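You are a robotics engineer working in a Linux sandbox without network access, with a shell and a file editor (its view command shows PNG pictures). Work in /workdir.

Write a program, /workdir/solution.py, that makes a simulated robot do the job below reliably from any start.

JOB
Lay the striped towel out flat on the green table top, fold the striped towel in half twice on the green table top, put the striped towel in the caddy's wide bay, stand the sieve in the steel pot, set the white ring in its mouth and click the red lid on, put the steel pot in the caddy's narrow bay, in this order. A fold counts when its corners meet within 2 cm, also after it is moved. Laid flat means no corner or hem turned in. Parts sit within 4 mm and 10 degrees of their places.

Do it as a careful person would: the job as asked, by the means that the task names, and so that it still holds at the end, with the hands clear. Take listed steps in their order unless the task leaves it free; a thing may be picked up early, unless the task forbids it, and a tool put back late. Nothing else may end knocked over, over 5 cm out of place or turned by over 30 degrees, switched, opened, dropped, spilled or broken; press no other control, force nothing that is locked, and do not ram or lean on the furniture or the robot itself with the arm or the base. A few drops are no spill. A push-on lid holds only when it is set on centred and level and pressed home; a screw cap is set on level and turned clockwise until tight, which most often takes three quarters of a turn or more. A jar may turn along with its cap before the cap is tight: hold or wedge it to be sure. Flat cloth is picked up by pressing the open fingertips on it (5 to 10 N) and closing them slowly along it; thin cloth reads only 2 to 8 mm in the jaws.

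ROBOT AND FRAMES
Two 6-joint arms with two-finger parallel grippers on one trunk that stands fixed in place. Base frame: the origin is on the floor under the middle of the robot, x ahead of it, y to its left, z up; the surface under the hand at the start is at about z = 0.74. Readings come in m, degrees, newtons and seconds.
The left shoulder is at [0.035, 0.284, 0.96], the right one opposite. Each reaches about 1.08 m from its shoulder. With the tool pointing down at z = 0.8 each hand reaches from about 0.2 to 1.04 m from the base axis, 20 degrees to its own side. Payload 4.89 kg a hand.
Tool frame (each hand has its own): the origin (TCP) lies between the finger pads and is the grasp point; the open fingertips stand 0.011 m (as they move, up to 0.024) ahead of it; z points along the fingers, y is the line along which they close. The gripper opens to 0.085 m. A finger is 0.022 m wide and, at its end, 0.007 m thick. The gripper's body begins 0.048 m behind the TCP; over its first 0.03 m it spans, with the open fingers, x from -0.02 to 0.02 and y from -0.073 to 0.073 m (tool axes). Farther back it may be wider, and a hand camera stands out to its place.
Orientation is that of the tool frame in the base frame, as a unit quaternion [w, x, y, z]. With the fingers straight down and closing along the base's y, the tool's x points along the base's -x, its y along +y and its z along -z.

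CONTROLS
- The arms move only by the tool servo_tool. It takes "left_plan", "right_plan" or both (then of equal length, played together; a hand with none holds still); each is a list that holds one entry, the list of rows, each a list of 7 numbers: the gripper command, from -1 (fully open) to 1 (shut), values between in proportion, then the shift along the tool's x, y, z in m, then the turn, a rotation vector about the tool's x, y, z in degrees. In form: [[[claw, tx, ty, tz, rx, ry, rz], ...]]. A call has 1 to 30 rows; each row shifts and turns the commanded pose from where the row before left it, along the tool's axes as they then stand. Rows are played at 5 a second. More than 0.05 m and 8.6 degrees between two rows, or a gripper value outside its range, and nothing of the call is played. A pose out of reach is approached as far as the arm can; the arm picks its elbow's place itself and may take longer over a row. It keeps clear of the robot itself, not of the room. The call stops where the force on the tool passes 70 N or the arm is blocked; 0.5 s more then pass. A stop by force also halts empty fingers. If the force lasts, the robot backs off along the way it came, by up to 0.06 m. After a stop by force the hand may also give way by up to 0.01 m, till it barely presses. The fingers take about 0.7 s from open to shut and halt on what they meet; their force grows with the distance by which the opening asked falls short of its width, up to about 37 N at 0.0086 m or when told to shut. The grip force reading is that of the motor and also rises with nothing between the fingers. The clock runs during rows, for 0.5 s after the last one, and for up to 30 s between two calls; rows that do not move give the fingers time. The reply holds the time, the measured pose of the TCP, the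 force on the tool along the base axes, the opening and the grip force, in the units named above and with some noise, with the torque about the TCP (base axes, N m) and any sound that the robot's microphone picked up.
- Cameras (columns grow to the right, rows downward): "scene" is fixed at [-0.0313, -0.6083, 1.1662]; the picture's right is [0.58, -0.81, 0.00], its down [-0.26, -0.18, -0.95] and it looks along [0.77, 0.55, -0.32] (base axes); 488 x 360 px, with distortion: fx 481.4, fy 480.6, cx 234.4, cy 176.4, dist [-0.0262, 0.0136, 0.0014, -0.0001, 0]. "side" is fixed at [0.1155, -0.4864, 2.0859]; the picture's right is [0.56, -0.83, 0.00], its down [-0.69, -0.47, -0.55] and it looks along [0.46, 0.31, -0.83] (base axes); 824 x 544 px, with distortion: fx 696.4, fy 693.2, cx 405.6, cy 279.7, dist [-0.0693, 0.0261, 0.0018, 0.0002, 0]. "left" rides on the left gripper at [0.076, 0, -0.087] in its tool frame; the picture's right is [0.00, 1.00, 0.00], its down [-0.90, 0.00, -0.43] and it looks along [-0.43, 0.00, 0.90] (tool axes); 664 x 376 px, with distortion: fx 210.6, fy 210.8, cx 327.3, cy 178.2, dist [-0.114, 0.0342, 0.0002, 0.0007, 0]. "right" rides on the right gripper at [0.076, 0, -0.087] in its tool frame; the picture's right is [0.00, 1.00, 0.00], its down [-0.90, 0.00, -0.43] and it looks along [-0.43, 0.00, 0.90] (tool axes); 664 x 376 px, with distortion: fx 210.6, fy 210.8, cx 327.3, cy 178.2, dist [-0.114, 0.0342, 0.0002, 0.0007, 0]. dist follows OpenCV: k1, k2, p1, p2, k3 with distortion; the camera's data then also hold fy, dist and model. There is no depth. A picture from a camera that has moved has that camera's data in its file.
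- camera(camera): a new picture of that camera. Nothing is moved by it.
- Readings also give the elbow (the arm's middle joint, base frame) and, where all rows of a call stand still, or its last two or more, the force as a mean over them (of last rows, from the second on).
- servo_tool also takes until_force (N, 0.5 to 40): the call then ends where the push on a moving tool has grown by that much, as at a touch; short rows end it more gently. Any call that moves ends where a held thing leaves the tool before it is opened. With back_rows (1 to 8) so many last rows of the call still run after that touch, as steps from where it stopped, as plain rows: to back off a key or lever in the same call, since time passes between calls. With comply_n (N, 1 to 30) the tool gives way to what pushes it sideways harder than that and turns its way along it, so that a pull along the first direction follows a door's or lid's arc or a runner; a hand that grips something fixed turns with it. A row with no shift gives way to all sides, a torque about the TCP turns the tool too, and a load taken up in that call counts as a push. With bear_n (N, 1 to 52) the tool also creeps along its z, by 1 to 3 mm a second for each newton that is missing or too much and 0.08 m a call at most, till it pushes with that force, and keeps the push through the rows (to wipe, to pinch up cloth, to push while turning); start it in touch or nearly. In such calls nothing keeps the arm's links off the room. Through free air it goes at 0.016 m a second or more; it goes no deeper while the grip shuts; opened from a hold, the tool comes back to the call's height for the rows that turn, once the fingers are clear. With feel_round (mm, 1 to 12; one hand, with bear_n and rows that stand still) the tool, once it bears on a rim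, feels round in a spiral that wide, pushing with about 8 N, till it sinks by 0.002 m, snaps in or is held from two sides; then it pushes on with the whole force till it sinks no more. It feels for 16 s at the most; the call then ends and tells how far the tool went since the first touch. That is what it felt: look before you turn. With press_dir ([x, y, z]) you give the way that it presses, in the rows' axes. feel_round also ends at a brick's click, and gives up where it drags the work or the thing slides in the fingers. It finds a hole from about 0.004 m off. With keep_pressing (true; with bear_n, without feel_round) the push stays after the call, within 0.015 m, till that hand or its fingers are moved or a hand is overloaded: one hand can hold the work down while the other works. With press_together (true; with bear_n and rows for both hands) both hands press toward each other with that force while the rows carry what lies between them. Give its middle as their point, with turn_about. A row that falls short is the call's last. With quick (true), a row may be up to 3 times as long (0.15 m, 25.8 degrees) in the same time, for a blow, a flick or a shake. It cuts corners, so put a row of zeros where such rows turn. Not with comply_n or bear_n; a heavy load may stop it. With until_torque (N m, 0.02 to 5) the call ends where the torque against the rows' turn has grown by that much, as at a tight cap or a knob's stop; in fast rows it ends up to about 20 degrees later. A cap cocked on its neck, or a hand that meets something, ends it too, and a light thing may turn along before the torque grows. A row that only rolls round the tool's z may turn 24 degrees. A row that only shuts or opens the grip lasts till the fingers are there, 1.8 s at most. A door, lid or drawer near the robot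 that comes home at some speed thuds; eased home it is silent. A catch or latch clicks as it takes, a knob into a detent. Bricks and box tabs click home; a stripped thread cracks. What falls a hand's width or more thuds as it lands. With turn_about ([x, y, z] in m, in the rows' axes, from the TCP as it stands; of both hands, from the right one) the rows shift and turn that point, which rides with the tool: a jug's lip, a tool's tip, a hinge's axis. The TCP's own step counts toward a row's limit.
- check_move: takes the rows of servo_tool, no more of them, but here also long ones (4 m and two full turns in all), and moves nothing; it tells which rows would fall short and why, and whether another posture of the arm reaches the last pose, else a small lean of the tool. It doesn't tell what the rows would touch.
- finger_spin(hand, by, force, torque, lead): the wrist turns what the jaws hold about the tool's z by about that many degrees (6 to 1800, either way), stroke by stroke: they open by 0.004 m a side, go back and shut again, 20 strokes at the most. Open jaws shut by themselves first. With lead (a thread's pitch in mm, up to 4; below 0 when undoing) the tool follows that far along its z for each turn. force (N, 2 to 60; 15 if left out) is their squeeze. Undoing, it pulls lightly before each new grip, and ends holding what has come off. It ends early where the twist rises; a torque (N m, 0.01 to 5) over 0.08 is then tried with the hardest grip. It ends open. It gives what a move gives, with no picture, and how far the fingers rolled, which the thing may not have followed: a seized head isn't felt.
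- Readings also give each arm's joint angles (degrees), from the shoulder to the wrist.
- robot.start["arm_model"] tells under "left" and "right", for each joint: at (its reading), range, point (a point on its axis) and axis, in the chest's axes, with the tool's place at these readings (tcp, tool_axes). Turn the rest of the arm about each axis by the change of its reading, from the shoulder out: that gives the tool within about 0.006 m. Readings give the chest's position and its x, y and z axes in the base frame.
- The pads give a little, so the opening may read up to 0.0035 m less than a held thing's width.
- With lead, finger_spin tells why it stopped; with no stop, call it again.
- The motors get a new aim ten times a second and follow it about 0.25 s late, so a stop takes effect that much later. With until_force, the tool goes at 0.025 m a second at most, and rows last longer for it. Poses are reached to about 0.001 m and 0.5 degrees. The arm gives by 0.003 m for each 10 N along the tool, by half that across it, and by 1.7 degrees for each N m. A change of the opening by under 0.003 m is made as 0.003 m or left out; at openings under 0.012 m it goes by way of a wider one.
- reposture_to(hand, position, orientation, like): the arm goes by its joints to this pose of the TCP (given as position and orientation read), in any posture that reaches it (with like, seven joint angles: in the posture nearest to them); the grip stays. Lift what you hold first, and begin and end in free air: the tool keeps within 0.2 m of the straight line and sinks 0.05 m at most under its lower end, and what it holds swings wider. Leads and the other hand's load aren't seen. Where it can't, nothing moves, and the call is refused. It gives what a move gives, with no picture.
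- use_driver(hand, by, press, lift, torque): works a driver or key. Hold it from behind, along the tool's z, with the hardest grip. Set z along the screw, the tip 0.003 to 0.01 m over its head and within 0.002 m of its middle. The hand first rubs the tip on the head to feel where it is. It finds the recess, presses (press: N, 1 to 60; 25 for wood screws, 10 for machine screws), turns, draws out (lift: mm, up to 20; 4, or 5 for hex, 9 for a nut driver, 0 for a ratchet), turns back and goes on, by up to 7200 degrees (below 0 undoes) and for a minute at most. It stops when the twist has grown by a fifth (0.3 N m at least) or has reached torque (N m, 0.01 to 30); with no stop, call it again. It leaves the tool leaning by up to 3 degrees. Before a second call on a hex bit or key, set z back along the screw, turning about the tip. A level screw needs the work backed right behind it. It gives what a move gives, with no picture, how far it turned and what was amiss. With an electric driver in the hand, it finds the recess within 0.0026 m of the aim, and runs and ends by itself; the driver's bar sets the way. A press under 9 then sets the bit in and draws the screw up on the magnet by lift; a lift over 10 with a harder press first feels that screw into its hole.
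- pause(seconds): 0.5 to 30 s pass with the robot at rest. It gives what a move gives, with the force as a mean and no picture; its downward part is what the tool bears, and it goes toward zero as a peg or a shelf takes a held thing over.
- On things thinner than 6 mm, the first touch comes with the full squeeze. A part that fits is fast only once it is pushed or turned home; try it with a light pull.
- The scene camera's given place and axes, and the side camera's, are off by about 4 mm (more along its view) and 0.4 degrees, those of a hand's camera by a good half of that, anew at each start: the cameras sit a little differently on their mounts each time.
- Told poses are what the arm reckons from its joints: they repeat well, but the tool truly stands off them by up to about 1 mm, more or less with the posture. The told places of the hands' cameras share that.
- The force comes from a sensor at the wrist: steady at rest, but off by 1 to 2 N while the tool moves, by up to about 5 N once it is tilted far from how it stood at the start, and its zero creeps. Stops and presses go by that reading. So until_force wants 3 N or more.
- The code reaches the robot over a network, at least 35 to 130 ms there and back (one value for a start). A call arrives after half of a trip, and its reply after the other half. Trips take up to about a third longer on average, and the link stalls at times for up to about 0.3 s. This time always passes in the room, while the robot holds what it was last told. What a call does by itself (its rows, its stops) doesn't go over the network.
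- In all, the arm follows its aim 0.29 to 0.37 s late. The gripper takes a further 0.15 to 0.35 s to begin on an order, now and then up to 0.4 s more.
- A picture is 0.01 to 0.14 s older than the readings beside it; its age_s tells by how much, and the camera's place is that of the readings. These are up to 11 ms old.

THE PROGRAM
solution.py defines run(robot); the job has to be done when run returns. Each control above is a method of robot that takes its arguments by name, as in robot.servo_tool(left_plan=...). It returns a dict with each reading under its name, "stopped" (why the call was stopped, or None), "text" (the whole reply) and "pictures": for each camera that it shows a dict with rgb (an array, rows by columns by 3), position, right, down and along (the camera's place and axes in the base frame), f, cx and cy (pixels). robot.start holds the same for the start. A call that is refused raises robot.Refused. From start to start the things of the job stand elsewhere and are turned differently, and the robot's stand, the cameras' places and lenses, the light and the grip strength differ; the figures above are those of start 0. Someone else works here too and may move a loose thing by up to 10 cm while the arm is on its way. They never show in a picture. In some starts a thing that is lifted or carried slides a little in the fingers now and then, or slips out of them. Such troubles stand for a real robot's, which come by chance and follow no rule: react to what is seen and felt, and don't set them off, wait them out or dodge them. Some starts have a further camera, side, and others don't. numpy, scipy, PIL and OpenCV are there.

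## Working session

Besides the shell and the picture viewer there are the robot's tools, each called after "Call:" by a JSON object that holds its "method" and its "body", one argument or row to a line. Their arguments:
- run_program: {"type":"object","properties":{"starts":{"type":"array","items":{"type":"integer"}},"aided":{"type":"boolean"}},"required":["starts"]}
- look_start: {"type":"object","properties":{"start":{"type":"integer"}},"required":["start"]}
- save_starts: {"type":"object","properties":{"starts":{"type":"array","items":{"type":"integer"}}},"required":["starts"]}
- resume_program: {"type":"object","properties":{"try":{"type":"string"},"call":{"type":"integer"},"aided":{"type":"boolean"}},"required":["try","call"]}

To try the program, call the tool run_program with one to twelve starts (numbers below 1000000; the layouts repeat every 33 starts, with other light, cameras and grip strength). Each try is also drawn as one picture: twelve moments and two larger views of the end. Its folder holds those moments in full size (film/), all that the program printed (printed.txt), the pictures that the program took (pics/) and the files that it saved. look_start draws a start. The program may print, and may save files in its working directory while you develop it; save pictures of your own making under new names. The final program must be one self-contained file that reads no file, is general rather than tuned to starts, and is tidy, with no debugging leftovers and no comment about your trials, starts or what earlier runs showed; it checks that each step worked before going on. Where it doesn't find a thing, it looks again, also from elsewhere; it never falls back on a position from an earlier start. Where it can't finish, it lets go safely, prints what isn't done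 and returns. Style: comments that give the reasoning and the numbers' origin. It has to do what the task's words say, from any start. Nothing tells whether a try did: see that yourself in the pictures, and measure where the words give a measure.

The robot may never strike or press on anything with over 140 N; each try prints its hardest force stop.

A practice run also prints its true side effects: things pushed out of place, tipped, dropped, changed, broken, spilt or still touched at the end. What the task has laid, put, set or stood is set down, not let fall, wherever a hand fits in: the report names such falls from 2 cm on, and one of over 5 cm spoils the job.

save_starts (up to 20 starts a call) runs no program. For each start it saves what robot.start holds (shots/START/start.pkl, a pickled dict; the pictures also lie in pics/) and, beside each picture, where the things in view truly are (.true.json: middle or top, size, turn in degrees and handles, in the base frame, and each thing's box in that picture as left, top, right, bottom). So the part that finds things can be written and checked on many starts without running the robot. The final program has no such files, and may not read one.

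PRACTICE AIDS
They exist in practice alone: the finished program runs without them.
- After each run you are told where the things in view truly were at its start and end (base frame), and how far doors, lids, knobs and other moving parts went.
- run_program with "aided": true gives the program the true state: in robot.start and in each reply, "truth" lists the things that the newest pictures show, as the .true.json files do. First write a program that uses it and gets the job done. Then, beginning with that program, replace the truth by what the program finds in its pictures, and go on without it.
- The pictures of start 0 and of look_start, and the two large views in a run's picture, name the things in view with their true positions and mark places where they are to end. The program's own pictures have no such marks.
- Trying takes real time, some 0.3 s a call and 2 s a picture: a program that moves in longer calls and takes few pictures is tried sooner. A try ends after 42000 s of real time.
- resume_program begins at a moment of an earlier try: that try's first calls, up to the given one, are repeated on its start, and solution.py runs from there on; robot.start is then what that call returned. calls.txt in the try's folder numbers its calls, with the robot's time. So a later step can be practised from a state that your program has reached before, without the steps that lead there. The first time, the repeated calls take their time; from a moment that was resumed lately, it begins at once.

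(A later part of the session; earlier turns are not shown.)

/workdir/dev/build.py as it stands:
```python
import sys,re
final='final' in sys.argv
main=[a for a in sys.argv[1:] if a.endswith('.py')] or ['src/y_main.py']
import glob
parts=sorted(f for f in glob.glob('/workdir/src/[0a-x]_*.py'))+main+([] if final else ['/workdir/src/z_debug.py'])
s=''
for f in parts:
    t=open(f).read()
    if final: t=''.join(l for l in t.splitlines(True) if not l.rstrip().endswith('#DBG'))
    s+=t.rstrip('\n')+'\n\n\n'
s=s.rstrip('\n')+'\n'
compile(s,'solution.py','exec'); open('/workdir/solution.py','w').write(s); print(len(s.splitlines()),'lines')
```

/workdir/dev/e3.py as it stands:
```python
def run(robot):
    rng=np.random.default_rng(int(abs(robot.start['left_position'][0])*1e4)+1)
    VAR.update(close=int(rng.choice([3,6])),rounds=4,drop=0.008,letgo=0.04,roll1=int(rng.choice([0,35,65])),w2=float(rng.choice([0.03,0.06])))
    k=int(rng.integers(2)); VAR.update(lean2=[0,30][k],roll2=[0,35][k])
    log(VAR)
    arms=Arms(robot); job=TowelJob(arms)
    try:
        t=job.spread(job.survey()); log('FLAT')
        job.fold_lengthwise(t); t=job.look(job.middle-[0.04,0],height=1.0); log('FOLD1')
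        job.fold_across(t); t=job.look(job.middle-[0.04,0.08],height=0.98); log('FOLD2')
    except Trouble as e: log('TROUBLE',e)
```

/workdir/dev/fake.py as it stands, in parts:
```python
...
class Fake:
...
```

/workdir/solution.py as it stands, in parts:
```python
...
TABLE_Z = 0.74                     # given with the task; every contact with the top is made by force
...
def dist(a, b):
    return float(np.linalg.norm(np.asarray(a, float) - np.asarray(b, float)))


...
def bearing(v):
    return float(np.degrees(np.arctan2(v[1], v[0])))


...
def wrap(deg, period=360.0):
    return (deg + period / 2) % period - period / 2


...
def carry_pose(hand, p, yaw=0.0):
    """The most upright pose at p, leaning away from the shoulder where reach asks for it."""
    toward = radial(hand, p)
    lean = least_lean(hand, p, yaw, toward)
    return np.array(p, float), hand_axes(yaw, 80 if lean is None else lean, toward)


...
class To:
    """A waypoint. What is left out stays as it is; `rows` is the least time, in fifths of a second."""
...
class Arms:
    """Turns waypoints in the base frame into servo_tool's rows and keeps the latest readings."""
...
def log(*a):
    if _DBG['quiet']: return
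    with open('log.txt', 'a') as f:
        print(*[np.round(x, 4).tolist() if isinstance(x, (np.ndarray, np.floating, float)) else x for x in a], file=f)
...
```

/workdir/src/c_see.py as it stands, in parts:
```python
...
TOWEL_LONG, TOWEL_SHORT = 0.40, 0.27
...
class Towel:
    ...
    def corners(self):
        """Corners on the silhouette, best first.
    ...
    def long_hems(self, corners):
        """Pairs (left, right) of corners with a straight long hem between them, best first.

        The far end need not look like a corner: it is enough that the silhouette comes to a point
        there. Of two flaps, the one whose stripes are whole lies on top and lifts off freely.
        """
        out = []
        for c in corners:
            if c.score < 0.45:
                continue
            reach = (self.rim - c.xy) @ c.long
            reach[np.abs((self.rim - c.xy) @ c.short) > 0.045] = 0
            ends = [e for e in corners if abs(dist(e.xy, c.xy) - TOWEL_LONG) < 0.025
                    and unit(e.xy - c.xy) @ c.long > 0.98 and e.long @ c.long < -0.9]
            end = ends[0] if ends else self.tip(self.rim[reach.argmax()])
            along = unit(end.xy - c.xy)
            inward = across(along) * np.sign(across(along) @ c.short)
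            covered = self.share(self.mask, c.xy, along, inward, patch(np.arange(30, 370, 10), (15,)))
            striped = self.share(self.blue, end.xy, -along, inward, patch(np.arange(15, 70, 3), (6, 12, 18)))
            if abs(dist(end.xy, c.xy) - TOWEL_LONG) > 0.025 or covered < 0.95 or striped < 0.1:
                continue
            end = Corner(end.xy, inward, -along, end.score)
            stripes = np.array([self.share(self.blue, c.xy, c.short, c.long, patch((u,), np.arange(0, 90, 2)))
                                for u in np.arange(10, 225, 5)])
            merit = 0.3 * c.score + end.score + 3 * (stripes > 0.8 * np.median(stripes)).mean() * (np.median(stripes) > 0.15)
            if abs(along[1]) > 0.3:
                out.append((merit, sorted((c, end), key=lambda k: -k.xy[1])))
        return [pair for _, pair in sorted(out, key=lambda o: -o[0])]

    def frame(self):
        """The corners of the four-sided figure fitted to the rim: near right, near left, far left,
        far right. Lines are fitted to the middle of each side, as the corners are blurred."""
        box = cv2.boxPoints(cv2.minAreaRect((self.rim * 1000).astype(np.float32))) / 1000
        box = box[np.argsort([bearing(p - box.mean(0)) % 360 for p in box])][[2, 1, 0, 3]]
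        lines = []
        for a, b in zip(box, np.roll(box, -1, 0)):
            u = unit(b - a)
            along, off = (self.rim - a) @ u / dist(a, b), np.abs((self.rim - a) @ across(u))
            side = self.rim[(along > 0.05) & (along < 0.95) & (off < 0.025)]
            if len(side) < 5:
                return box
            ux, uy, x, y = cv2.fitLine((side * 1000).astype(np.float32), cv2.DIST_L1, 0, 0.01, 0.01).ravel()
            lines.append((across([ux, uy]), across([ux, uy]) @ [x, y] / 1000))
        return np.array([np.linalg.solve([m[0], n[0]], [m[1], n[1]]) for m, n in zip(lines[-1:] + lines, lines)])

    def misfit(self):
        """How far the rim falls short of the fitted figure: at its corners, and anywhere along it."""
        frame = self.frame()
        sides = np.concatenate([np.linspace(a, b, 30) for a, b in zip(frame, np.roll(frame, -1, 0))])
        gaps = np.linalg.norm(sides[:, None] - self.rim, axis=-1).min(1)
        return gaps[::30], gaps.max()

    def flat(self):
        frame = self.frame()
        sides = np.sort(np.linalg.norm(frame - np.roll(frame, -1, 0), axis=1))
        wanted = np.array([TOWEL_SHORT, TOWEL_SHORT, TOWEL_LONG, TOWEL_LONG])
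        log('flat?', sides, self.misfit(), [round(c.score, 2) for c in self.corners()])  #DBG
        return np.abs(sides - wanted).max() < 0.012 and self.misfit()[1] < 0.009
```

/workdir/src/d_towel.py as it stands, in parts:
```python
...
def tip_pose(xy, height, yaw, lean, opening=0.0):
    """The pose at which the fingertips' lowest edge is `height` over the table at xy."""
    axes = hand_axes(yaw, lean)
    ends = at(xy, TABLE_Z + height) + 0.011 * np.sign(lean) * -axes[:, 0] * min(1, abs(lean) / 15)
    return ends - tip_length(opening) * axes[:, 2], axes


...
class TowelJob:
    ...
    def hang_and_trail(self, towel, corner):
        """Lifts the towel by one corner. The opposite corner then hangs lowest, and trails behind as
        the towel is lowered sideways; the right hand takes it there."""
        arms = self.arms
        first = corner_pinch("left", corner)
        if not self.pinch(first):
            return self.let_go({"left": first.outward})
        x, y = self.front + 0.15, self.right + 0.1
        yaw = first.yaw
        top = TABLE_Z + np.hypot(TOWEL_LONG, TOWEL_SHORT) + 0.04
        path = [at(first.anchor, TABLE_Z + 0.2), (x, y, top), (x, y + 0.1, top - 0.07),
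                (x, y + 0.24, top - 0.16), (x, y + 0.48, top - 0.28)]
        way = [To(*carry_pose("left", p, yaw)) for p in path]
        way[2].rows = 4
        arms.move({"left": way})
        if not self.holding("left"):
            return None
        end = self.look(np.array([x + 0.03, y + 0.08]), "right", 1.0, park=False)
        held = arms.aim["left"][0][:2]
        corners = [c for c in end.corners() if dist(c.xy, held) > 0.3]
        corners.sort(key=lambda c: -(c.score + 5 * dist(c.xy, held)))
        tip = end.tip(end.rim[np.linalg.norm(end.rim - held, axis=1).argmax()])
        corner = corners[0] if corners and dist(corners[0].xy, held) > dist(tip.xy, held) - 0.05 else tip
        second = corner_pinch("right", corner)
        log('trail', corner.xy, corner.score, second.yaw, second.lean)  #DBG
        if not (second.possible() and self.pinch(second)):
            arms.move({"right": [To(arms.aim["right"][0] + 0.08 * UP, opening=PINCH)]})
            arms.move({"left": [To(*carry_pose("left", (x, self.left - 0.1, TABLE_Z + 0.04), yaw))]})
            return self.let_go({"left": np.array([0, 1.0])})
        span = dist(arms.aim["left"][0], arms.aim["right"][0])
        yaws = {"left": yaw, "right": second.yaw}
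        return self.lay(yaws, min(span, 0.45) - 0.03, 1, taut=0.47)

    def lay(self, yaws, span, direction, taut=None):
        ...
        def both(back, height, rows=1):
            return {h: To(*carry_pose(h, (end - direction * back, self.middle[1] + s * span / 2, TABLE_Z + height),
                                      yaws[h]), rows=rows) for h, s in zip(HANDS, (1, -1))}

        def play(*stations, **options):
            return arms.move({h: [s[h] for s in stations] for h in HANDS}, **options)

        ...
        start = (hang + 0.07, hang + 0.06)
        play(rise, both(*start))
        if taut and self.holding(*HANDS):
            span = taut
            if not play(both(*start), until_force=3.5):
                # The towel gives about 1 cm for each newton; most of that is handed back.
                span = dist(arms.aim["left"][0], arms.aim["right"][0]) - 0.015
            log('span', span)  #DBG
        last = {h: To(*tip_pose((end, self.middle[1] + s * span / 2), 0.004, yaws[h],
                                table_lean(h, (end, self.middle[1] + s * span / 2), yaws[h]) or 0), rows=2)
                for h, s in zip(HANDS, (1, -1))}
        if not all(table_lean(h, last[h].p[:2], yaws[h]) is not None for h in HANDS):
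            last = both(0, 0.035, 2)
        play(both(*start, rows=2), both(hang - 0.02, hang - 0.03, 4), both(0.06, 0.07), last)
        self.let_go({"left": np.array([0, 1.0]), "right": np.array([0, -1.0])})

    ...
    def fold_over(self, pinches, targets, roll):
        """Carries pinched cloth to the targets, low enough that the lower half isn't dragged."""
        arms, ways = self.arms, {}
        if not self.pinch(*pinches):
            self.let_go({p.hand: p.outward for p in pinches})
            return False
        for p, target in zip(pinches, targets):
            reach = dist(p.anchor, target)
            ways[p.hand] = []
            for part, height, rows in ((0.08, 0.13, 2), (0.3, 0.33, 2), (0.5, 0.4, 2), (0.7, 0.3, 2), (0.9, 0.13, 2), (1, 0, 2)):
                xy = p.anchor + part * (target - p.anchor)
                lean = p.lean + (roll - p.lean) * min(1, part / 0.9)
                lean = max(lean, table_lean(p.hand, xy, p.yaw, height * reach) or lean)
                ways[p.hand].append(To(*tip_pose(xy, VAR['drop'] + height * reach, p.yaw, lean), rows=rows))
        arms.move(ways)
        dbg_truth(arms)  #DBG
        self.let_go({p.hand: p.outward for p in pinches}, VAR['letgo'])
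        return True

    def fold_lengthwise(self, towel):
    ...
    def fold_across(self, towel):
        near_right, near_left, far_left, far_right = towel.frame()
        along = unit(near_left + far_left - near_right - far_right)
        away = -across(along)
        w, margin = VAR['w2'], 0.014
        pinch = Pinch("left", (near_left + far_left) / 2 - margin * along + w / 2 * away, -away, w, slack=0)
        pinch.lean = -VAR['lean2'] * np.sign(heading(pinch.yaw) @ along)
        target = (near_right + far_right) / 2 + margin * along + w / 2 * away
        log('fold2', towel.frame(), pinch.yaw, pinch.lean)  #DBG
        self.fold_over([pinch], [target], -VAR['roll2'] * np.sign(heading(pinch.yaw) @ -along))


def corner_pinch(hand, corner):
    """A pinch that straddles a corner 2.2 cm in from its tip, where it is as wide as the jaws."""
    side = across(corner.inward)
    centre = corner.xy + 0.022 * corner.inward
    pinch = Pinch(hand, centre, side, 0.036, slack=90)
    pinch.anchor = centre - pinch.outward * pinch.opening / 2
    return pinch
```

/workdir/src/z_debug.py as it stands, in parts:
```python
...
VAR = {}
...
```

```bash
cd /workdir; python3 - <<'E'
s=open('src/d_towel.py').read()
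s=s.replace('''        yaw = first.yaw
        top =''','''        yaw = facing("left", first.yaw, corner.inward, (0, -1))
        top =''')
s=s.replace('''        way = [To(*carry_pose("left", p, yaw)) for p in path]
''','''        way = [To(*carry_pose("left", p, yaw if i else first.yaw)) for i, p in enumerate(path)]
''')
s=s.replace('''yaws = {"left": yaw, "right": second.yaw}''','''yaws = {"left": yaw, "right": facing("right", second.yaw, corner.inward, (0, 1))}''')
a=s.index("        last = {h: To(*tip_pose((end"); b=s.index("        play(both(*start, rows=2)")
s=s[:a]+'''        last = both(0, 0.03, 2)
        for to in last.values():
            # Low enough to just clear the table once the fingers are open.
            to.p[2] = TABLE_Z + 0.004 + np.abs(to.axes[2]) @ (0.011, 0.02, 0.024)
'''+s[b:]
s=s.replace('''def corner_pinch(hand, corner):''','''def facing(hand, yaw, direction, wanted):
    """The yaw that turns a direction in the held cloth as wanted, as far as the wrist comfortably goes."""
    ahead = 20 if hand == "right" else -20
    return ahead + np.clip(wrap(yaw + bearing(wanted) - bearing(direction) - ahead), -115, 115)


def corner_pinch(hand, corner):''')
open('src/d_towel.py','w').write(s)
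s=open('src/c_see.py').read()
s=s.replace('''if abs(dist(end.xy, c.xy) - TOWEL_LONG) > 0.025 or covered''','''if not -0.06 < dist(end.xy, c.xy) - TOWEL_LONG < 0.025 or covered''')
s=s.replace("log('flat?', sides, self.misfit(), [round(c.score, 2) for c in self.corners()])","log('flat?', sides, *self.misfit(), np.array([c.score for c in self.corners()]))").replace("box = cv2.boxPoints(cv2.minAreaRect((self.rim * 1000).astype(np.float32))) / 1000","box = cv2.boxPoints(cv2.minAreaRect((self.rim * 1000).astype(np.float32))).astype(float) / 1000")
open('src/c_see.py','w').write(s)
E
python3 dev/build.py dev/e3.py; P=runs/004_start0/pics; python3 dev/fake.py 0 $P/002_left.png $P/002_left.png $P/002_left.png $P/002_left.png $P/009_right.png $P/031_left.png; tail -1 /tmp/fake/log.txt
python3 - <<'E'
import sys; sys.path.insert(0,'/workdir/dev')
import os; os.chdir('/workdir')
from fake import *
g={}; exec(open('solution.py').read(),g); globals().update(g); g['log']=lambda *a:print(*a)
g['VAR'].update(close=3,rounds=4,drop=0.008,letgo=0.04,roll1=65,w2=0.06,lean2=30,roll2=35)
class T:
    def __init__(s,f): s.f=np.array(f)
    def frame(s): return s.f
j=TowelJob(Arms(Fake(0,[])))
j.fold_lengthwise(T([[0.64,-0.02],[0.64,0.38],[0.91,0.38],[0.91,-0.02]]))
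j.fold_across(T([[0.64,-0.02],[0.64,0.38],[0.775,0.38],[0.775,-0.02]])); print(j.arms.aim['left'][1])
E
```

```text
804 lines
TROUBLE the towel doesn't lie flat
fold1 [[ 0.64 -0.02]
 [ 0.64  0.38]
 [ 0.91  0.38]
 [ 0.91 -0.02]] [(np.float64(-8.881784197001252e-16), 0), (np.float64(0.0), 12)]
[1] t=1.5 +1.5 5 rows {'quick': True} | l [0.897, 0.357, 0.8383] e=[0.0, -0.0, -0.0] F=[0.0, 0.0, 0.0] w=0.03 | r [0.8904, 0.003, 0.8386] e=[0.0, 0.0, 0.0] F=[0.0, 0.0, 0.0] w=0.03
[2] t=2.6 +1.1 3 rows  | l [0.897, 0.357, 0.7683] e=[0.0, -0.0, -0.0] F=[0.0, 0.0, 0.0] w=0.03 | r [0.9008, 0.003, 0.7697] e=[0.0, 0.0, 0.1] F=[0.0, 0.0, 0.0] w=0.03
[3] t=4.7 +2.1 8 rows {'bear_n': 7} | l [0.897, 0.342, 0.7643] e=[0.0, 0.0, -0.0] F=[0.0, 0.0, 0.0] w=0.003 | r [0.9008, 0.018, 0.7657] e=[0.0, 0.0, 0.1] F=[0.0, 0.0, 0.0] w=0.003
[4] t=7.6 +2.9 12 rows  | l [0.6362, 0.342, 0.7701] e=[-0.0, 0.0, 2.1] F=[0.0, 0.0, 0.0] w=0.003 | r [0.6358, 0.018, 0.77] e=[-0.4, 0.0, 2.0] F=[0.0, 0.0, 0.0] w=0.003
[5] t=10.1 +2.5 10 rows  | l [0.5909, 0.362, 0.8712] e=[0.0, -0.0, 2.1] F=[0.0, 0.0, 0.0] w=0.04 | r [0.5905, -0.002, 0.8711] e=[-0.4, 0.0, 2.0] F=[0.0, 0.0, 0.0] w=0.04
fold2 [[ 0.64  -0.02 ]
 [ 0.64   0.38 ]
 [ 0.775  0.38 ]
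 [ 0.775 -0.02 ]] -90.0 30.0
[6] t=11.6 +1.5 5 rows {'quick': True} | l [0.7075, 0.3909, 0.8322] e=[0.0, 0.0, 2.1] F=[0.0, 0.0, 0.0] w=0.06
[7] t=12.7 +1.1 3 rows  | l [0.7075, 0.3659, 0.7689] e=[0.0, 0.0, 2.1] F=[0.0, 0.0, 0.0] w=0.06
[8] t=14.8 +2.1 8 rows {'bear_n': 7} | l [0.7375, 0.3659, 0.7649] e=[0.0, 0.0, 2.1] F=[0.0, 0.0, 0.0] w=0.003
[9] t=18.1 +3.3 14 rows  | l [0.7375, -0.0095, 0.7755] e=[0.0, 1.1, 1.8] F=[0.0, 0.0, 0.0] w=0.003
[10] t=20.6 +2.5 10 rows  | l [0.7175, -0.0382, 0.8965] e=[0.0, 1.0, 1.9] F=[0.0, 0.0, 0.0] w=0.04
[[-0.      1.     -0.    ]
 [ 0.8192  0.      0.5736]
 [ 0.5736  0.     -0.8192]]
```

```bash
cd /workdir; python3 - <<'E'
s=open('src/d_towel.py').read()
s=s.replace("margin * along + w / 2 * away, -away, w, slack=0)","margin * along - w / 2 * away, away, w, slack=0)").replace("margin * along + w / 2 * away\n","margin * along - w / 2 * away\n")
s=s.replace("for p in pinches}, VAR['letgo'])","for p in pinches}, pinches[0].opening + 0.01)")
open('src/d_towel.py','w').write(s)
E
sed -i 's/lean2=\[0,30\]/lean2=[0,20]/' dev/e3.py; python3 dev/build.py dev/e3.py
```

```text
804 lines
```

Call:
{"method": "run_program", "body": {
  "starts": [0,1,2,3,5,8,10,16,18,22,26,31],
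  "aided": true
}}

```text
start 0: the program ran to its end; ended at 94 s after 41 calls; force stops 0; side effects: none; picture: runs/005_start0/film.png
truly, at the start (base frame, m): striped towel middle [0.906, 0.158, 0.758], its own corners [[0.771, 0.143, 0.773], [0.868, 0.166, 0.741], [1.013, 0.236, 0.741], [0.919, 0.059, 0.741]], 25% lying open; green table top top [0.875, 0.15, 0.74], turned -90.0 degrees; caddy's wide bay top [0.905, -0.213, 0.745], turned -90.0 degrees; steel pot middle [0.669, -0.248, 0.768], turned -95.0 degrees; brass sieve middle [0.625, -0.123, 0.764], turned 88.0 degrees; splash ring middle [0.701, -0.12, 0.747], turned -79.0 degrees; washer lid middle [0.679, -0.325, 0.75], turned 166.0 degrees; caddy's narrow bay top [0.905, -0.34, 0.745], turned -90.0 degrees; wooden caddy middle [0.905, -0.25, 0.756], turned -90.0 degrees
truly, at the end (base frame, m): striped towel middle [0.781, 0.187, 0.743], its own corners [[0.909, -0.014, 0.741], [0.652, -0.014, 0.741], [0.687, 0.389, 0.741], [0.916, 0.383, 0.742]], 93% lying open; green table top top [0.875, 0.15, 0.74], turned -90.0 degrees; caddy's wide bay top [0.905, -0.213, 0.745], turned -90.0 degrees; steel pot middle [0.669, -0.248, 0.768], turned -95.0 degrees; brass sieve middle [0.625, -0.123, 0.764], turned 88.0 degrees; splash ring middle [0.701, -0.12, 0.747], turned -79.0 degrees; washer lid middle [0.679, -0.325, 0.75], turned 166.0 degrees; caddy's narrow bay top [0.905, -0.34, 0.745], turned -90.0 degrees; wooden caddy middle [0.905, -0.25, 0.756], turned -90.0 degrees
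truly, parts that move: door lever turns from 0 (shut) to 40 (open) degrees: -0 at the start, -0 to -0 on the way, -0 at the end

start 1: the program ran to its end; ended at 85 s after 46 calls; force stops 0; side effects: none; picture: runs/005_start1/film.png
truly, at the start (base frame, m): striped towel middle [0.885, 0.292, 0.76], its own corners [[0.782, 0.235, 0.761], [0.839, 0.297, 0.741], [0.993, 0.381, 0.741], [0.931, 0.208, 0.741]], 22% lying open; green table top top [0.875, 0.2, 0.74], turned -90.0 degrees; caddy's wide bay top [0.905, -0.163, 0.745], turned -90.0 degrees; steel pot middle [0.725, -0.175, 0.768], turned 165.0 degrees; brass sieve middle [0.653, -0.161, 0.764], turned 76.0 degrees; splash ring middle [0.721, -0.248, 0.747], turned -175.0 degrees; washer lid middle [0.679, -0.323, 0.75], turned 89.0 degrees; caddy's narrow bay top [0.905, -0.29, 0.745], turned -90.0 degrees; wooden caddy middle [0.905, -0.2, 0.756], turned -90.0 degrees
truly, at the end (base frame, m): striped towel middle [0.911, 0.13, 0.748], its own corners [[0.985, 0.112, 0.749], [0.775, 0.071, 0.746], [0.819, 0.171, 0.743], [0.824, 0.168, 0.743]], 36% lying open; green table top top [0.875, 0.2, 0.74], turned -90.0 degrees; caddy's wide bay top [0.905, -0.163, 0.745], turned -90.0 degrees; steel pot middle [0.725, -0.175, 0.768], turned 165.0 degrees; brass sieve middle [0.653, -0.161, 0.764], turned 76.0 degrees; splash ring middle [0.721, -0.248, 0.747], turned -175.0 degrees; washer lid middle [0.679, -0.323, 0.75], turned 89.0 degrees; caddy's narrow bay top [0.905, -0.29, 0.745], turned -90.0 degrees; wooden caddy middle [0.905, -0.2, 0.756], turned -90.0 degrees
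truly, parts that move: door lever turns from 0 (shut) to 40 (open) degrees: -0 at the start, -0 to -0 on the way, -0 at the end

start 2: the program ran to its end; ended at 86 s after 38 calls; force stops 0; side effects: none; picture: runs/005_start2/film.png
truly, at the start (base frame, m): striped towel middle [0.968, 0.261, 0.76], its own corners [[0.838, 0.206, 0.758], [0.927, 0.228, 0.741], [1.053, 0.365, 0.741], [1.004, 0.356, 0.741]], 20% lying open; green table top top [0.875, 0.2, 0.74], turned -90.0 degrees; caddy's wide bay top [0.905, -0.163, 0.745], turned -90.0 degrees; steel pot middle [0.718, -0.111, 0.768], turned -159.0 degrees; brass sieve middle [0.667, -0.247, 0.764], turned 60.0 degrees; splash ring middle [0.624, -0.069, 0.747], turned -14.0 degrees; washer lid middle [0.669, -0.331, 0.75], turned 28.0 degrees; caddy's narrow bay top [0.905, -0.29, 0.745], turned -90.0 degrees; wooden caddy middle [0.905, -0.2, 0.756], turned -90.0 degrees
truly, at the end (base frame, m): striped towel middle [0.776, 0.219, 0.742], its own corners [[0.907, 0.428, 0.751], [0.64, 0.42, 0.742], [0.641, 0.022, 0.76], [0.904, 0.02, 0.741]], 95% lying open; green table top top [0.875, 0.2, 0.74], turned -90.0 degrees; caddy's wide bay top [0.905, -0.163, 0.745], turned -90.0 degrees; steel pot middle [0.718, -0.111, 0.768], turned -159.0 degrees; brass sieve middle [0.667, -0.247, 0.764], turned 60.0 degrees; splash ring middle [0.624, -0.069, 0.747], turned -14.0 degrees; washer lid middle [0.669, -0.331, 0.75], turned 28.0 degrees; caddy's narrow bay top [0.905, -0.29, 0.745], turned -90.0 degrees; wooden caddy middle [0.905, -0.2, 0.756], turned -90.0 degrees
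truly, parts that move: door lever turns from 0 (shut) to 40 (open) degrees: -0 at the start, -0 to -0 on the way, -0 at the end

start 3: the program ran to its end; ended at 102 s after 43 calls; force stops 0; side effects: none; picture: runs/005_start3/film.png
truly, at the start (base frame, m): striped towel middle [0.922, 0.25, 0.762], its own corners [[0.818, 0.205, 0.743], [0.882, 0.26, 0.741], [1.029, 0.329, 0.741], [0.976, 0.196, 0.754]], 18% lying open; green table top top [0.875, 0.2, 0.74], turned -90.0 degrees; caddy's wide bay top [0.905, -0.163, 0.745], turned -90.0 degrees; steel pot middle [0.665, -0.089, 0.768], turned -34.0 degrees; brass sieve middle [0.704, -0.196, 0.764], turned 93.0 degrees; splash ring middle [0.638, -0.174, 0.747], turned -165.0 degrees; washer lid middle [0.699, -0.269, 0.75], turned -118.0 degrees; caddy's narrow bay top [0.905, -0.29, 0.745], turned -90.0 degrees; wooden caddy middle [0.905, -0.2, 0.756], turned -90.0 degrees
truly, at the end (base frame, m): striped towel middle [0.795, 0.23, 0.743], its own corners [[0.913, 0.016, 0.741], [0.647, 0.048, 0.751], [0.693, 0.454, 0.741], [0.876, 0.385, 0.742]], 93% lying open; green table top top [0.875, 0.2, 0.74], turned -90.0 degrees; caddy's wide bay top [0.905, -0.163, 0.745], turned -90.0 degrees; steel pot middle [0.665, -0.089, 0.768], turned -34.0 degrees; brass sieve middle [0.704, -0.196, 0.764], turned 93.0 degrees; splash ring middle [0.638, -0.174, 0.747], turned -165.0 degrees; washer lid middle [0.699, -0.269, 0.75], turned -118.0 degrees; caddy's narrow bay top [0.905, -0.29, 0.745], turned -90.0 degrees; wooden caddy middle [0.905, -0.2, 0.756], turned -90.0 degrees
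truly, parts that move: door lever turns from 0 (shut) to 40 (open) degrees: -0 at the start, -0 to -0 on the way, -0 at the end

start 5: the program ran to its end; ended at 95 s after 41 calls; force stops 0; side effects: none; picture: runs/005_start5/film.png
truly, at the start (base frame, m): striped towel middle [0.899, 0.213, 0.757], its own corners [[0.785, 0.183, 0.744], [0.857, 0.223, 0.741], [1.022, 0.28, 0.741], [0.922, 0.129, 0.741]], 23% lying open; green table top top [0.875, 0.15, 0.74], turned -90.0 degrees; caddy's wide bay top [0.905, -0.213, 0.745], turned -90.0 degrees; steel pot middle [0.72, -0.126, 0.768], turned -80.0 degrees; brass sieve middle [0.69, -0.283, 0.764], turned -137.0 degrees; splash ring middle [0.696, -0.202, 0.747], turned -162.0 degrees; washer lid middle [0.69, -0.382, 0.75], turned 66.0 degrees; caddy's narrow bay top [0.905, -0.34, 0.745], turned -90.0 degrees
truly, at the end (base frame, m): striped towel middle [0.75, 0.197, 0.745], its own corners [[0.638, 0.009, 0.741], [0.703, 0.151, 0.746], [0.913, 0.385, 0.748], [0.643, 0.366, 0.741]], 59% lying open; green table top top [0.875, 0.15, 0.74], turned -90.0 degrees; caddy's wide bay top [0.905, -0.213, 0.745], turned -90.0 degrees; steel pot middle [0.72, -0.126, 0.768], turned -80.0 degrees; brass sieve middle [0.69, -0.283, 0.764], turned -137.0 degrees; splash ring middle [0.696, -0.202, 0.747], turned -162.0 degrees; washer lid middle [0.69, -0.382, 0.75], turned 66.0 degrees; caddy's narrow bay top [0.905, -0.34, 0.745], turned -90.0 degrees; wooden caddy middle [0.905, -0.25, 0.756], turned -90.0 degrees
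truly, parts that move: door lever turns from 0 (shut) to 40 (open) degrees: -0 at the start, -0 to -0 on the way, -0 at the end

start 8: the program ran to its end; ended at 157 s after 65 calls; force stops 0; side effects: none; picture: runs/005_start8/film.png
truly, at the start (base frame, m): striped towel middle [0.906, 0.265, 0.762], its own corners [[0.793, 0.222, 0.748], [0.867, 0.274, 0.741], [1.016, 0.344, 0.741], [0.959, 0.185, 0.741]], 21% lying open; green table top top [0.875, 0.2, 0.74], turned -90.0 degrees; caddy's wide bay top [0.905, -0.163, 0.745], turned -90.0 degrees; steel pot middle [0.716, -0.07, 0.768], turned 35.0 degrees; brass sieve middle [0.636, -0.21, 0.764], turned 130.0 degrees; splash ring middle [0.728, -0.31, 0.747], turned -75.0 degrees; washer lid middle [0.632, -0.324, 0.75], turned -34.0 degrees; caddy's narrow bay top [0.905, -0.29, 0.745], turned -90.0 degrees
truly, at the end (base frame, m): striped towel middle [0.838, 0.187, 0.743], its own corners [[0.916, 0.428, 0.761], [0.678, 0.326, 0.757], [0.795, -0.051, 0.751], [0.834, 0.048, 0.752]], 73% lying open; green table top top [0.875, 0.2, 0.74], turned -90.0 degrees; caddy's wide bay top [0.905, -0.163, 0.745], turned -90.0 degrees; steel pot middle [0.716, -0.07, 0.768], turned 35.0 degrees; brass sieve middle [0.636, -0.21, 0.764], turned 130.0 degrees; splash ring middle [0.728, -0.31, 0.747], turned -75.0 degrees; washer lid middle [0.632, -0.324, 0.75], turned -34.0 degrees; caddy's narrow bay top [0.905, -0.29, 0.745], turned -90.0 degrees; wooden caddy middle [0.905, -0.2, 0.756], turned -90.0 degrees
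truly, parts that move: door lever turns from 0 (shut) to 40 (open) degrees: -0 at the start, -0 to -0 on the way, -0 at the end

start 10: the program ran to its end; ended at 112 s after 49 calls; force stops 0; side effects: none; picture: runs/005_start10/film.png
truly, at the start (base frame, m): striped towel middle [0.907, 0.221, 0.762], its own corners [[0.802, 0.167, 0.744], [0.865, 0.23, 0.741], [1.012, 0.302, 0.741], [0.95, 0.155, 0.741]], 20% lying open; green table top top [0.875, 0.15, 0.74], turned -90.0 degrees; caddy's wide bay top [0.905, -0.213, 0.745], turned -90.0 degrees; steel pot middle [0.615, -0.201, 0.768], turned -80.0 degrees; brass sieve middle [0.717, -0.172, 0.764], turned -75.0 degrees; splash ring middle [0.694, -0.315, 0.747], turned -165.0 degrees; washer lid middle [0.717, -0.418, 0.75], turned -70.0 degrees; caddy's narrow bay top [0.905, -0.34, 0.745], turned -90.0 degrees
truly, at the end (base frame, m): striped towel middle [0.84, 0.159, 0.744], its own corners [[0.899, 0.411, 0.748], [0.692, 0.249, 0.745], [0.881, -0.079, 0.748], [0.73, 0.055, 0.752]], 57% lying open; green table top top [0.875, 0.15, 0.74], turned -90.0 degrees; caddy's wide bay top [0.905, -0.213, 0.745], turned -90.0 degrees; steel pot middle [0.615, -0.201, 0.768], turned -80.0 degrees; brass sieve middle [0.717, -0.172, 0.764], turned -75.0 degrees; splash ring middle [0.694, -0.315, 0.747], turned -165.0 degrees; washer lid middle [0.717, -0.418, 0.75], turned -70.0 degrees; caddy's narrow bay top [0.905, -0.34, 0.745], turned -90.0 degrees; wooden caddy middle [0.905, -0.25, 0.756], turned -90.0 degrees
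truly, parts that move: door lever turns from 0 (shut) to 40 (open) degrees: -0 at the start, -0 to -0 on the way, -0 at the end

start 16: the program ran to its end; ended at 91 s after 39 calls; force stops 0; side effects: none; picture: runs/005_start16/film.png
truly, at the start (base frame, m): striped towel middle [0.852, 0.172, 0.762], its own corners [[0.741, 0.129, 0.749], [0.813, 0.181, 0.741], [0.977, 0.252, 0.741], [0.858, 0.241, 0.741]], 20% lying open; green table top top [0.875, 0.15, 0.74], turned -90.0 degrees; caddy's wide bay top [0.905, -0.213, 0.745], turned -90.0 degrees; steel pot middle [0.709, -0.12, 0.768], turned 140.0 degrees; brass sieve middle [0.723, -0.205, 0.764], turned 48.0 degrees; splash ring middle [0.659, -0.348, 0.747], turned 145.0 degrees; washer lid middle [0.644, -0.24, 0.75], turned -13.0 degrees; caddy's narrow bay top [0.905, -0.34, 0.745], turned -90.0 degrees
truly, at the end (base frame, m): striped towel middle [0.787, 0.175, 0.741], its own corners [[0.922, -0.032, 0.741], [0.648, -0.019, 0.741], [0.66, 0.385, 0.741], [0.921, 0.372, 0.741]], 98% lying open; green table top top [0.875, 0.15, 0.74], turned -90.0 degrees; caddy's wide bay top [0.905, -0.213, 0.745], turned -90.0 degrees; steel pot middle [0.709, -0.12, 0.768], turned 140.0 degrees; brass sieve middle [0.723, -0.205, 0.764], turned 48.0 degrees; splash ring middle [0.659, -0.348, 0.747], turned 145.0 degrees; washer lid middle [0.644, -0.24, 0.75], turned -13.0 degrees; caddy's narrow bay top [0.905, -0.34, 0.745], turned -90.0 degrees; wooden caddy middle [0.905, -0.25, 0.756], turned -90.0 degrees

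start 18: the program ran to its end; ended at 112 s after 48 calls; force stops 0; side effects: none; picture: runs/005_start18/film.png
truly, at the start (base frame, m): striped towel middle [0.898, 0.148, 0.761], its own corners [[0.793, 0.101, 0.756], [0.859, 0.155, 0.741], [0.994, 0.243, 0.741], [0.903, 0.234, 0.741]], 21% lying open; green table top top [0.925, 0.15, 0.74], turned -90.0 degrees; caddy's wide bay top [0.955, -0.213, 0.745], turned -90.0 degrees; steel pot middle [0.766, -0.176, 0.768], turned -94.0 degrees; brass sieve middle [0.723, -0.299, 0.764], turned -86.0 degrees; splash ring middle [0.698, -0.17, 0.747], turned 175.0 degrees; washer lid middle [0.721, -0.372, 0.75], turned -142.0 degrees; caddy's narrow bay top [0.955, -0.34, 0.745], turned -90.0 degrees
truly, at the end (base frame, m): striped towel middle [0.863, 0.188, 0.744], its own corners [[0.685, 0.053, 0.743], [0.942, -0.018, 0.749], [0.833, 0.349, 0.741], [0.855, 0.348, 0.745]], 63% lying open; green table top top [0.925, 0.15, 0.74], turned -90.0 degrees; caddy's wide bay top [0.955, -0.213, 0.745], turned -90.0 degrees; steel pot middle [0.766, -0.176, 0.768], turned -94.0 degrees; brass sieve middle [0.723, -0.299, 0.764], turned -86.0 degrees; splash ring middle [0.698, -0.17, 0.747], turned 175.0 degrees; washer lid middle [0.721, -0.372, 0.75], turned -142.0 degrees; caddy's narrow bay top [0.955, -0.34, 0.745], turned -90.0 degrees; wooden caddy middle [0.955, -0.25, 0.756], turned -90.0 degrees
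truly, parts that move: door lever turns from 0 (shut) to 40 (open) degrees: -0 at the start, -0 to -0 on the way, -0 at the end

start 22: the program ran to its end; ended at 98 s after 46 calls; force stops 0; side effects: none; picture: runs/005_start22/film.png
truly, at the start (base frame, m): striped towel middle [0.962, 0.22, 0.76], its own corners [[0.849, 0.17, 0.755], [0.915, 0.236, 0.741], [1.085, 0.286, 0.741], [0.989, 0.128, 0.741]], 22% lying open; green table top top [0.925, 0.15, 0.74], turned -90.0 degrees; caddy's wide bay top [0.955, -0.213, 0.745], turned -90.0 degrees; steel pot middle [0.704, -0.271, 0.768], turned 83.0 degrees; brass sieve middle [0.769, -0.15, 0.764], turned -84.0 degrees; splash ring middle [0.776, -0.273, 0.747], turned 178.0 degrees; washer lid middle [0.762, -0.373, 0.75], turned 129.0 degrees; caddy's narrow bay top [0.955, -0.34, 0.745], turned -90.0 degrees
truly, at the end (base frame, m): striped towel middle [0.899, 0.161, 0.746], its own corners [[0.872, -0.062, 0.741], [0.882, -0.028, 0.741], [0.853, 0.378, 0.741], [0.785, 0.34, 0.741]], 51% lying open; green table top top [0.925, 0.15, 0.74], turned -90.0 degrees; caddy's wide bay top [0.955, -0.213, 0.745], turned -90.0 degrees; steel pot middle [0.704, -0.271, 0.768], turned 83.0 degrees; brass sieve middle [0.769, -0.15, 0.764], turned -84.0 degrees; splash ring middle [0.776, -0.273, 0.747], turned 178.0 degrees; washer lid middle [0.762, -0.373, 0.75], turned 129.0 degrees; caddy's narrow bay top [0.955, -0.34, 0.745], turned -90.0 degrees; wooden caddy middle [0.955, -0.25, 0.756], turned -90.0 degrees
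truly, parts that move: door lever turns from 0 (shut) to 40 (open) degrees: -0 at the start, -0 to -0 on the way, -0 at the end

start 26: the program ran to its end; ended at 94 s after 41 calls; force stops 0; side effects: none; picture: runs/005_start26/film.png
truly, at the start (base frame, m): striped towel middle [0.904, 0.303, 0.759], its own corners [[0.792, 0.254, 0.758], [0.854, 0.303, 0.741], [1.026, 0.372, 0.741], [0.915, 0.401, 0.741]], 23% lying open; green table top top [0.875, 0.25, 0.74], turned -90.0 degrees; caddy's wide bay top [0.905, -0.113, 0.745], turned -90.0 degrees; steel pot middle [0.716, -0.06, 0.768], turned 174.0 degrees; brass sieve middle [0.634, -0.037, 0.764], turned -4.0 degrees; splash ring middle [0.708, -0.242, 0.747], turned -137.0 degrees; washer lid middle [0.69, -0.137, 0.75], turned -2.0 degrees; caddy's narrow bay top [0.905, -0.24, 0.745], turned -90.0 degrees; wooden caddy middle [0.905, -0.15, 0.756], turned -90.0 degrees
truly, at the end (base frame, m): striped towel middle [0.846, 0.292, 0.744], its own corners [[0.925, 0.049, 0.759], [0.694, 0.175, 0.746], [0.842, 0.533, 0.741], [0.75, 0.41, 0.742]], 60% lying open; green table top top [0.875, 0.25, 0.74], turned -90.0 degrees; caddy's wide bay top [0.905, -0.113, 0.745], turned -90.0 degrees; steel pot middle [0.716, -0.06, 0.768], turned 174.0 degrees; brass sieve middle [0.634, -0.037, 0.764], turned -4.0 degrees; splash ring middle [0.708, -0.242, 0.747], turned -137.0 degrees; washer lid middle [0.69, -0.137, 0.75], turned -2.0 degrees; caddy's narrow bay top [0.905, -0.24, 0.745], turned -90.0 degrees; wooden caddy middle [0.905, -0.15, 0.756], turned -90.0 degrees
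truly, parts that move: door lever turns from 0 (shut) to 40 (open) degrees: -0 at the start, -0 to -0 on the way, -0 at the end

start 31: the program ran to its end; ended at 106 s after 46 calls; force stops 0; side effects: none; picture: runs/005_start31/film.png
truly, at the start (base frame, m): striped towel middle [0.927, 0.206, 0.762], its own corners [[0.807, 0.177, 0.755], [0.88, 0.222, 0.741], [1.044, 0.27, 0.743], [0.923, 0.232, 0.795]], 19% lying open; green table top top [0.875, 0.15, 0.74], turned -90.0 degrees; caddy's wide bay top [0.905, -0.213, 0.745], turned -90.0 degrees; steel pot middle [0.663, -0.136, 0.768], turned -6.0 degrees; brass sieve middle [0.65, -0.217, 0.764], turned -103.0 degrees; splash ring middle [0.727, -0.236, 0.747], turned -101.0 degrees; washer lid middle [0.69, -0.319, 0.75], turned -51.0 degrees; caddy's narrow bay top [0.905, -0.34, 0.745], turned -90.0 degrees; folded yellow t-shirt middle [0.808, 0.548, 0.77], turned -89.0 degrees; folded yellow t-shirt middle [0.803, 0.552, 0.75], turned -91.0 degrees
truly, at the end (base frame, m): striped towel middle [0.803, 0.177, 0.742], its own corners [[0.923, -0.037, 0.741], [0.653, -0.015, 0.741], [0.687, 0.394, 0.741], [0.874, 0.335, 0.741]], 96% lying open; green table top top [0.875, 0.15, 0.74], turned -90.0 degrees; caddy's wide bay top [0.905, -0.213, 0.745], turned -90.0 degrees; steel pot middle [0.663, -0.136, 0.768], turned -6.0 degrees; brass sieve middle [0.65, -0.217, 0.764], turned -103.0 degrees; splash ring middle [0.727, -0.236, 0.747], turned -101.0 degrees; washer lid middle [0.69, -0.319, 0.75], turned -51.0 degrees; caddy's narrow bay top [0.905, -0.34, 0.745], turned -90.0 degrees; wooden caddy middle [0.905, -0.25, 0.756], turned -90.0 degrees
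truly, parts that move: door lever turns from 0 (shut) to 40 (open) degrees: -0 at the start, -0 to -0 on the way, -0 at the end
```

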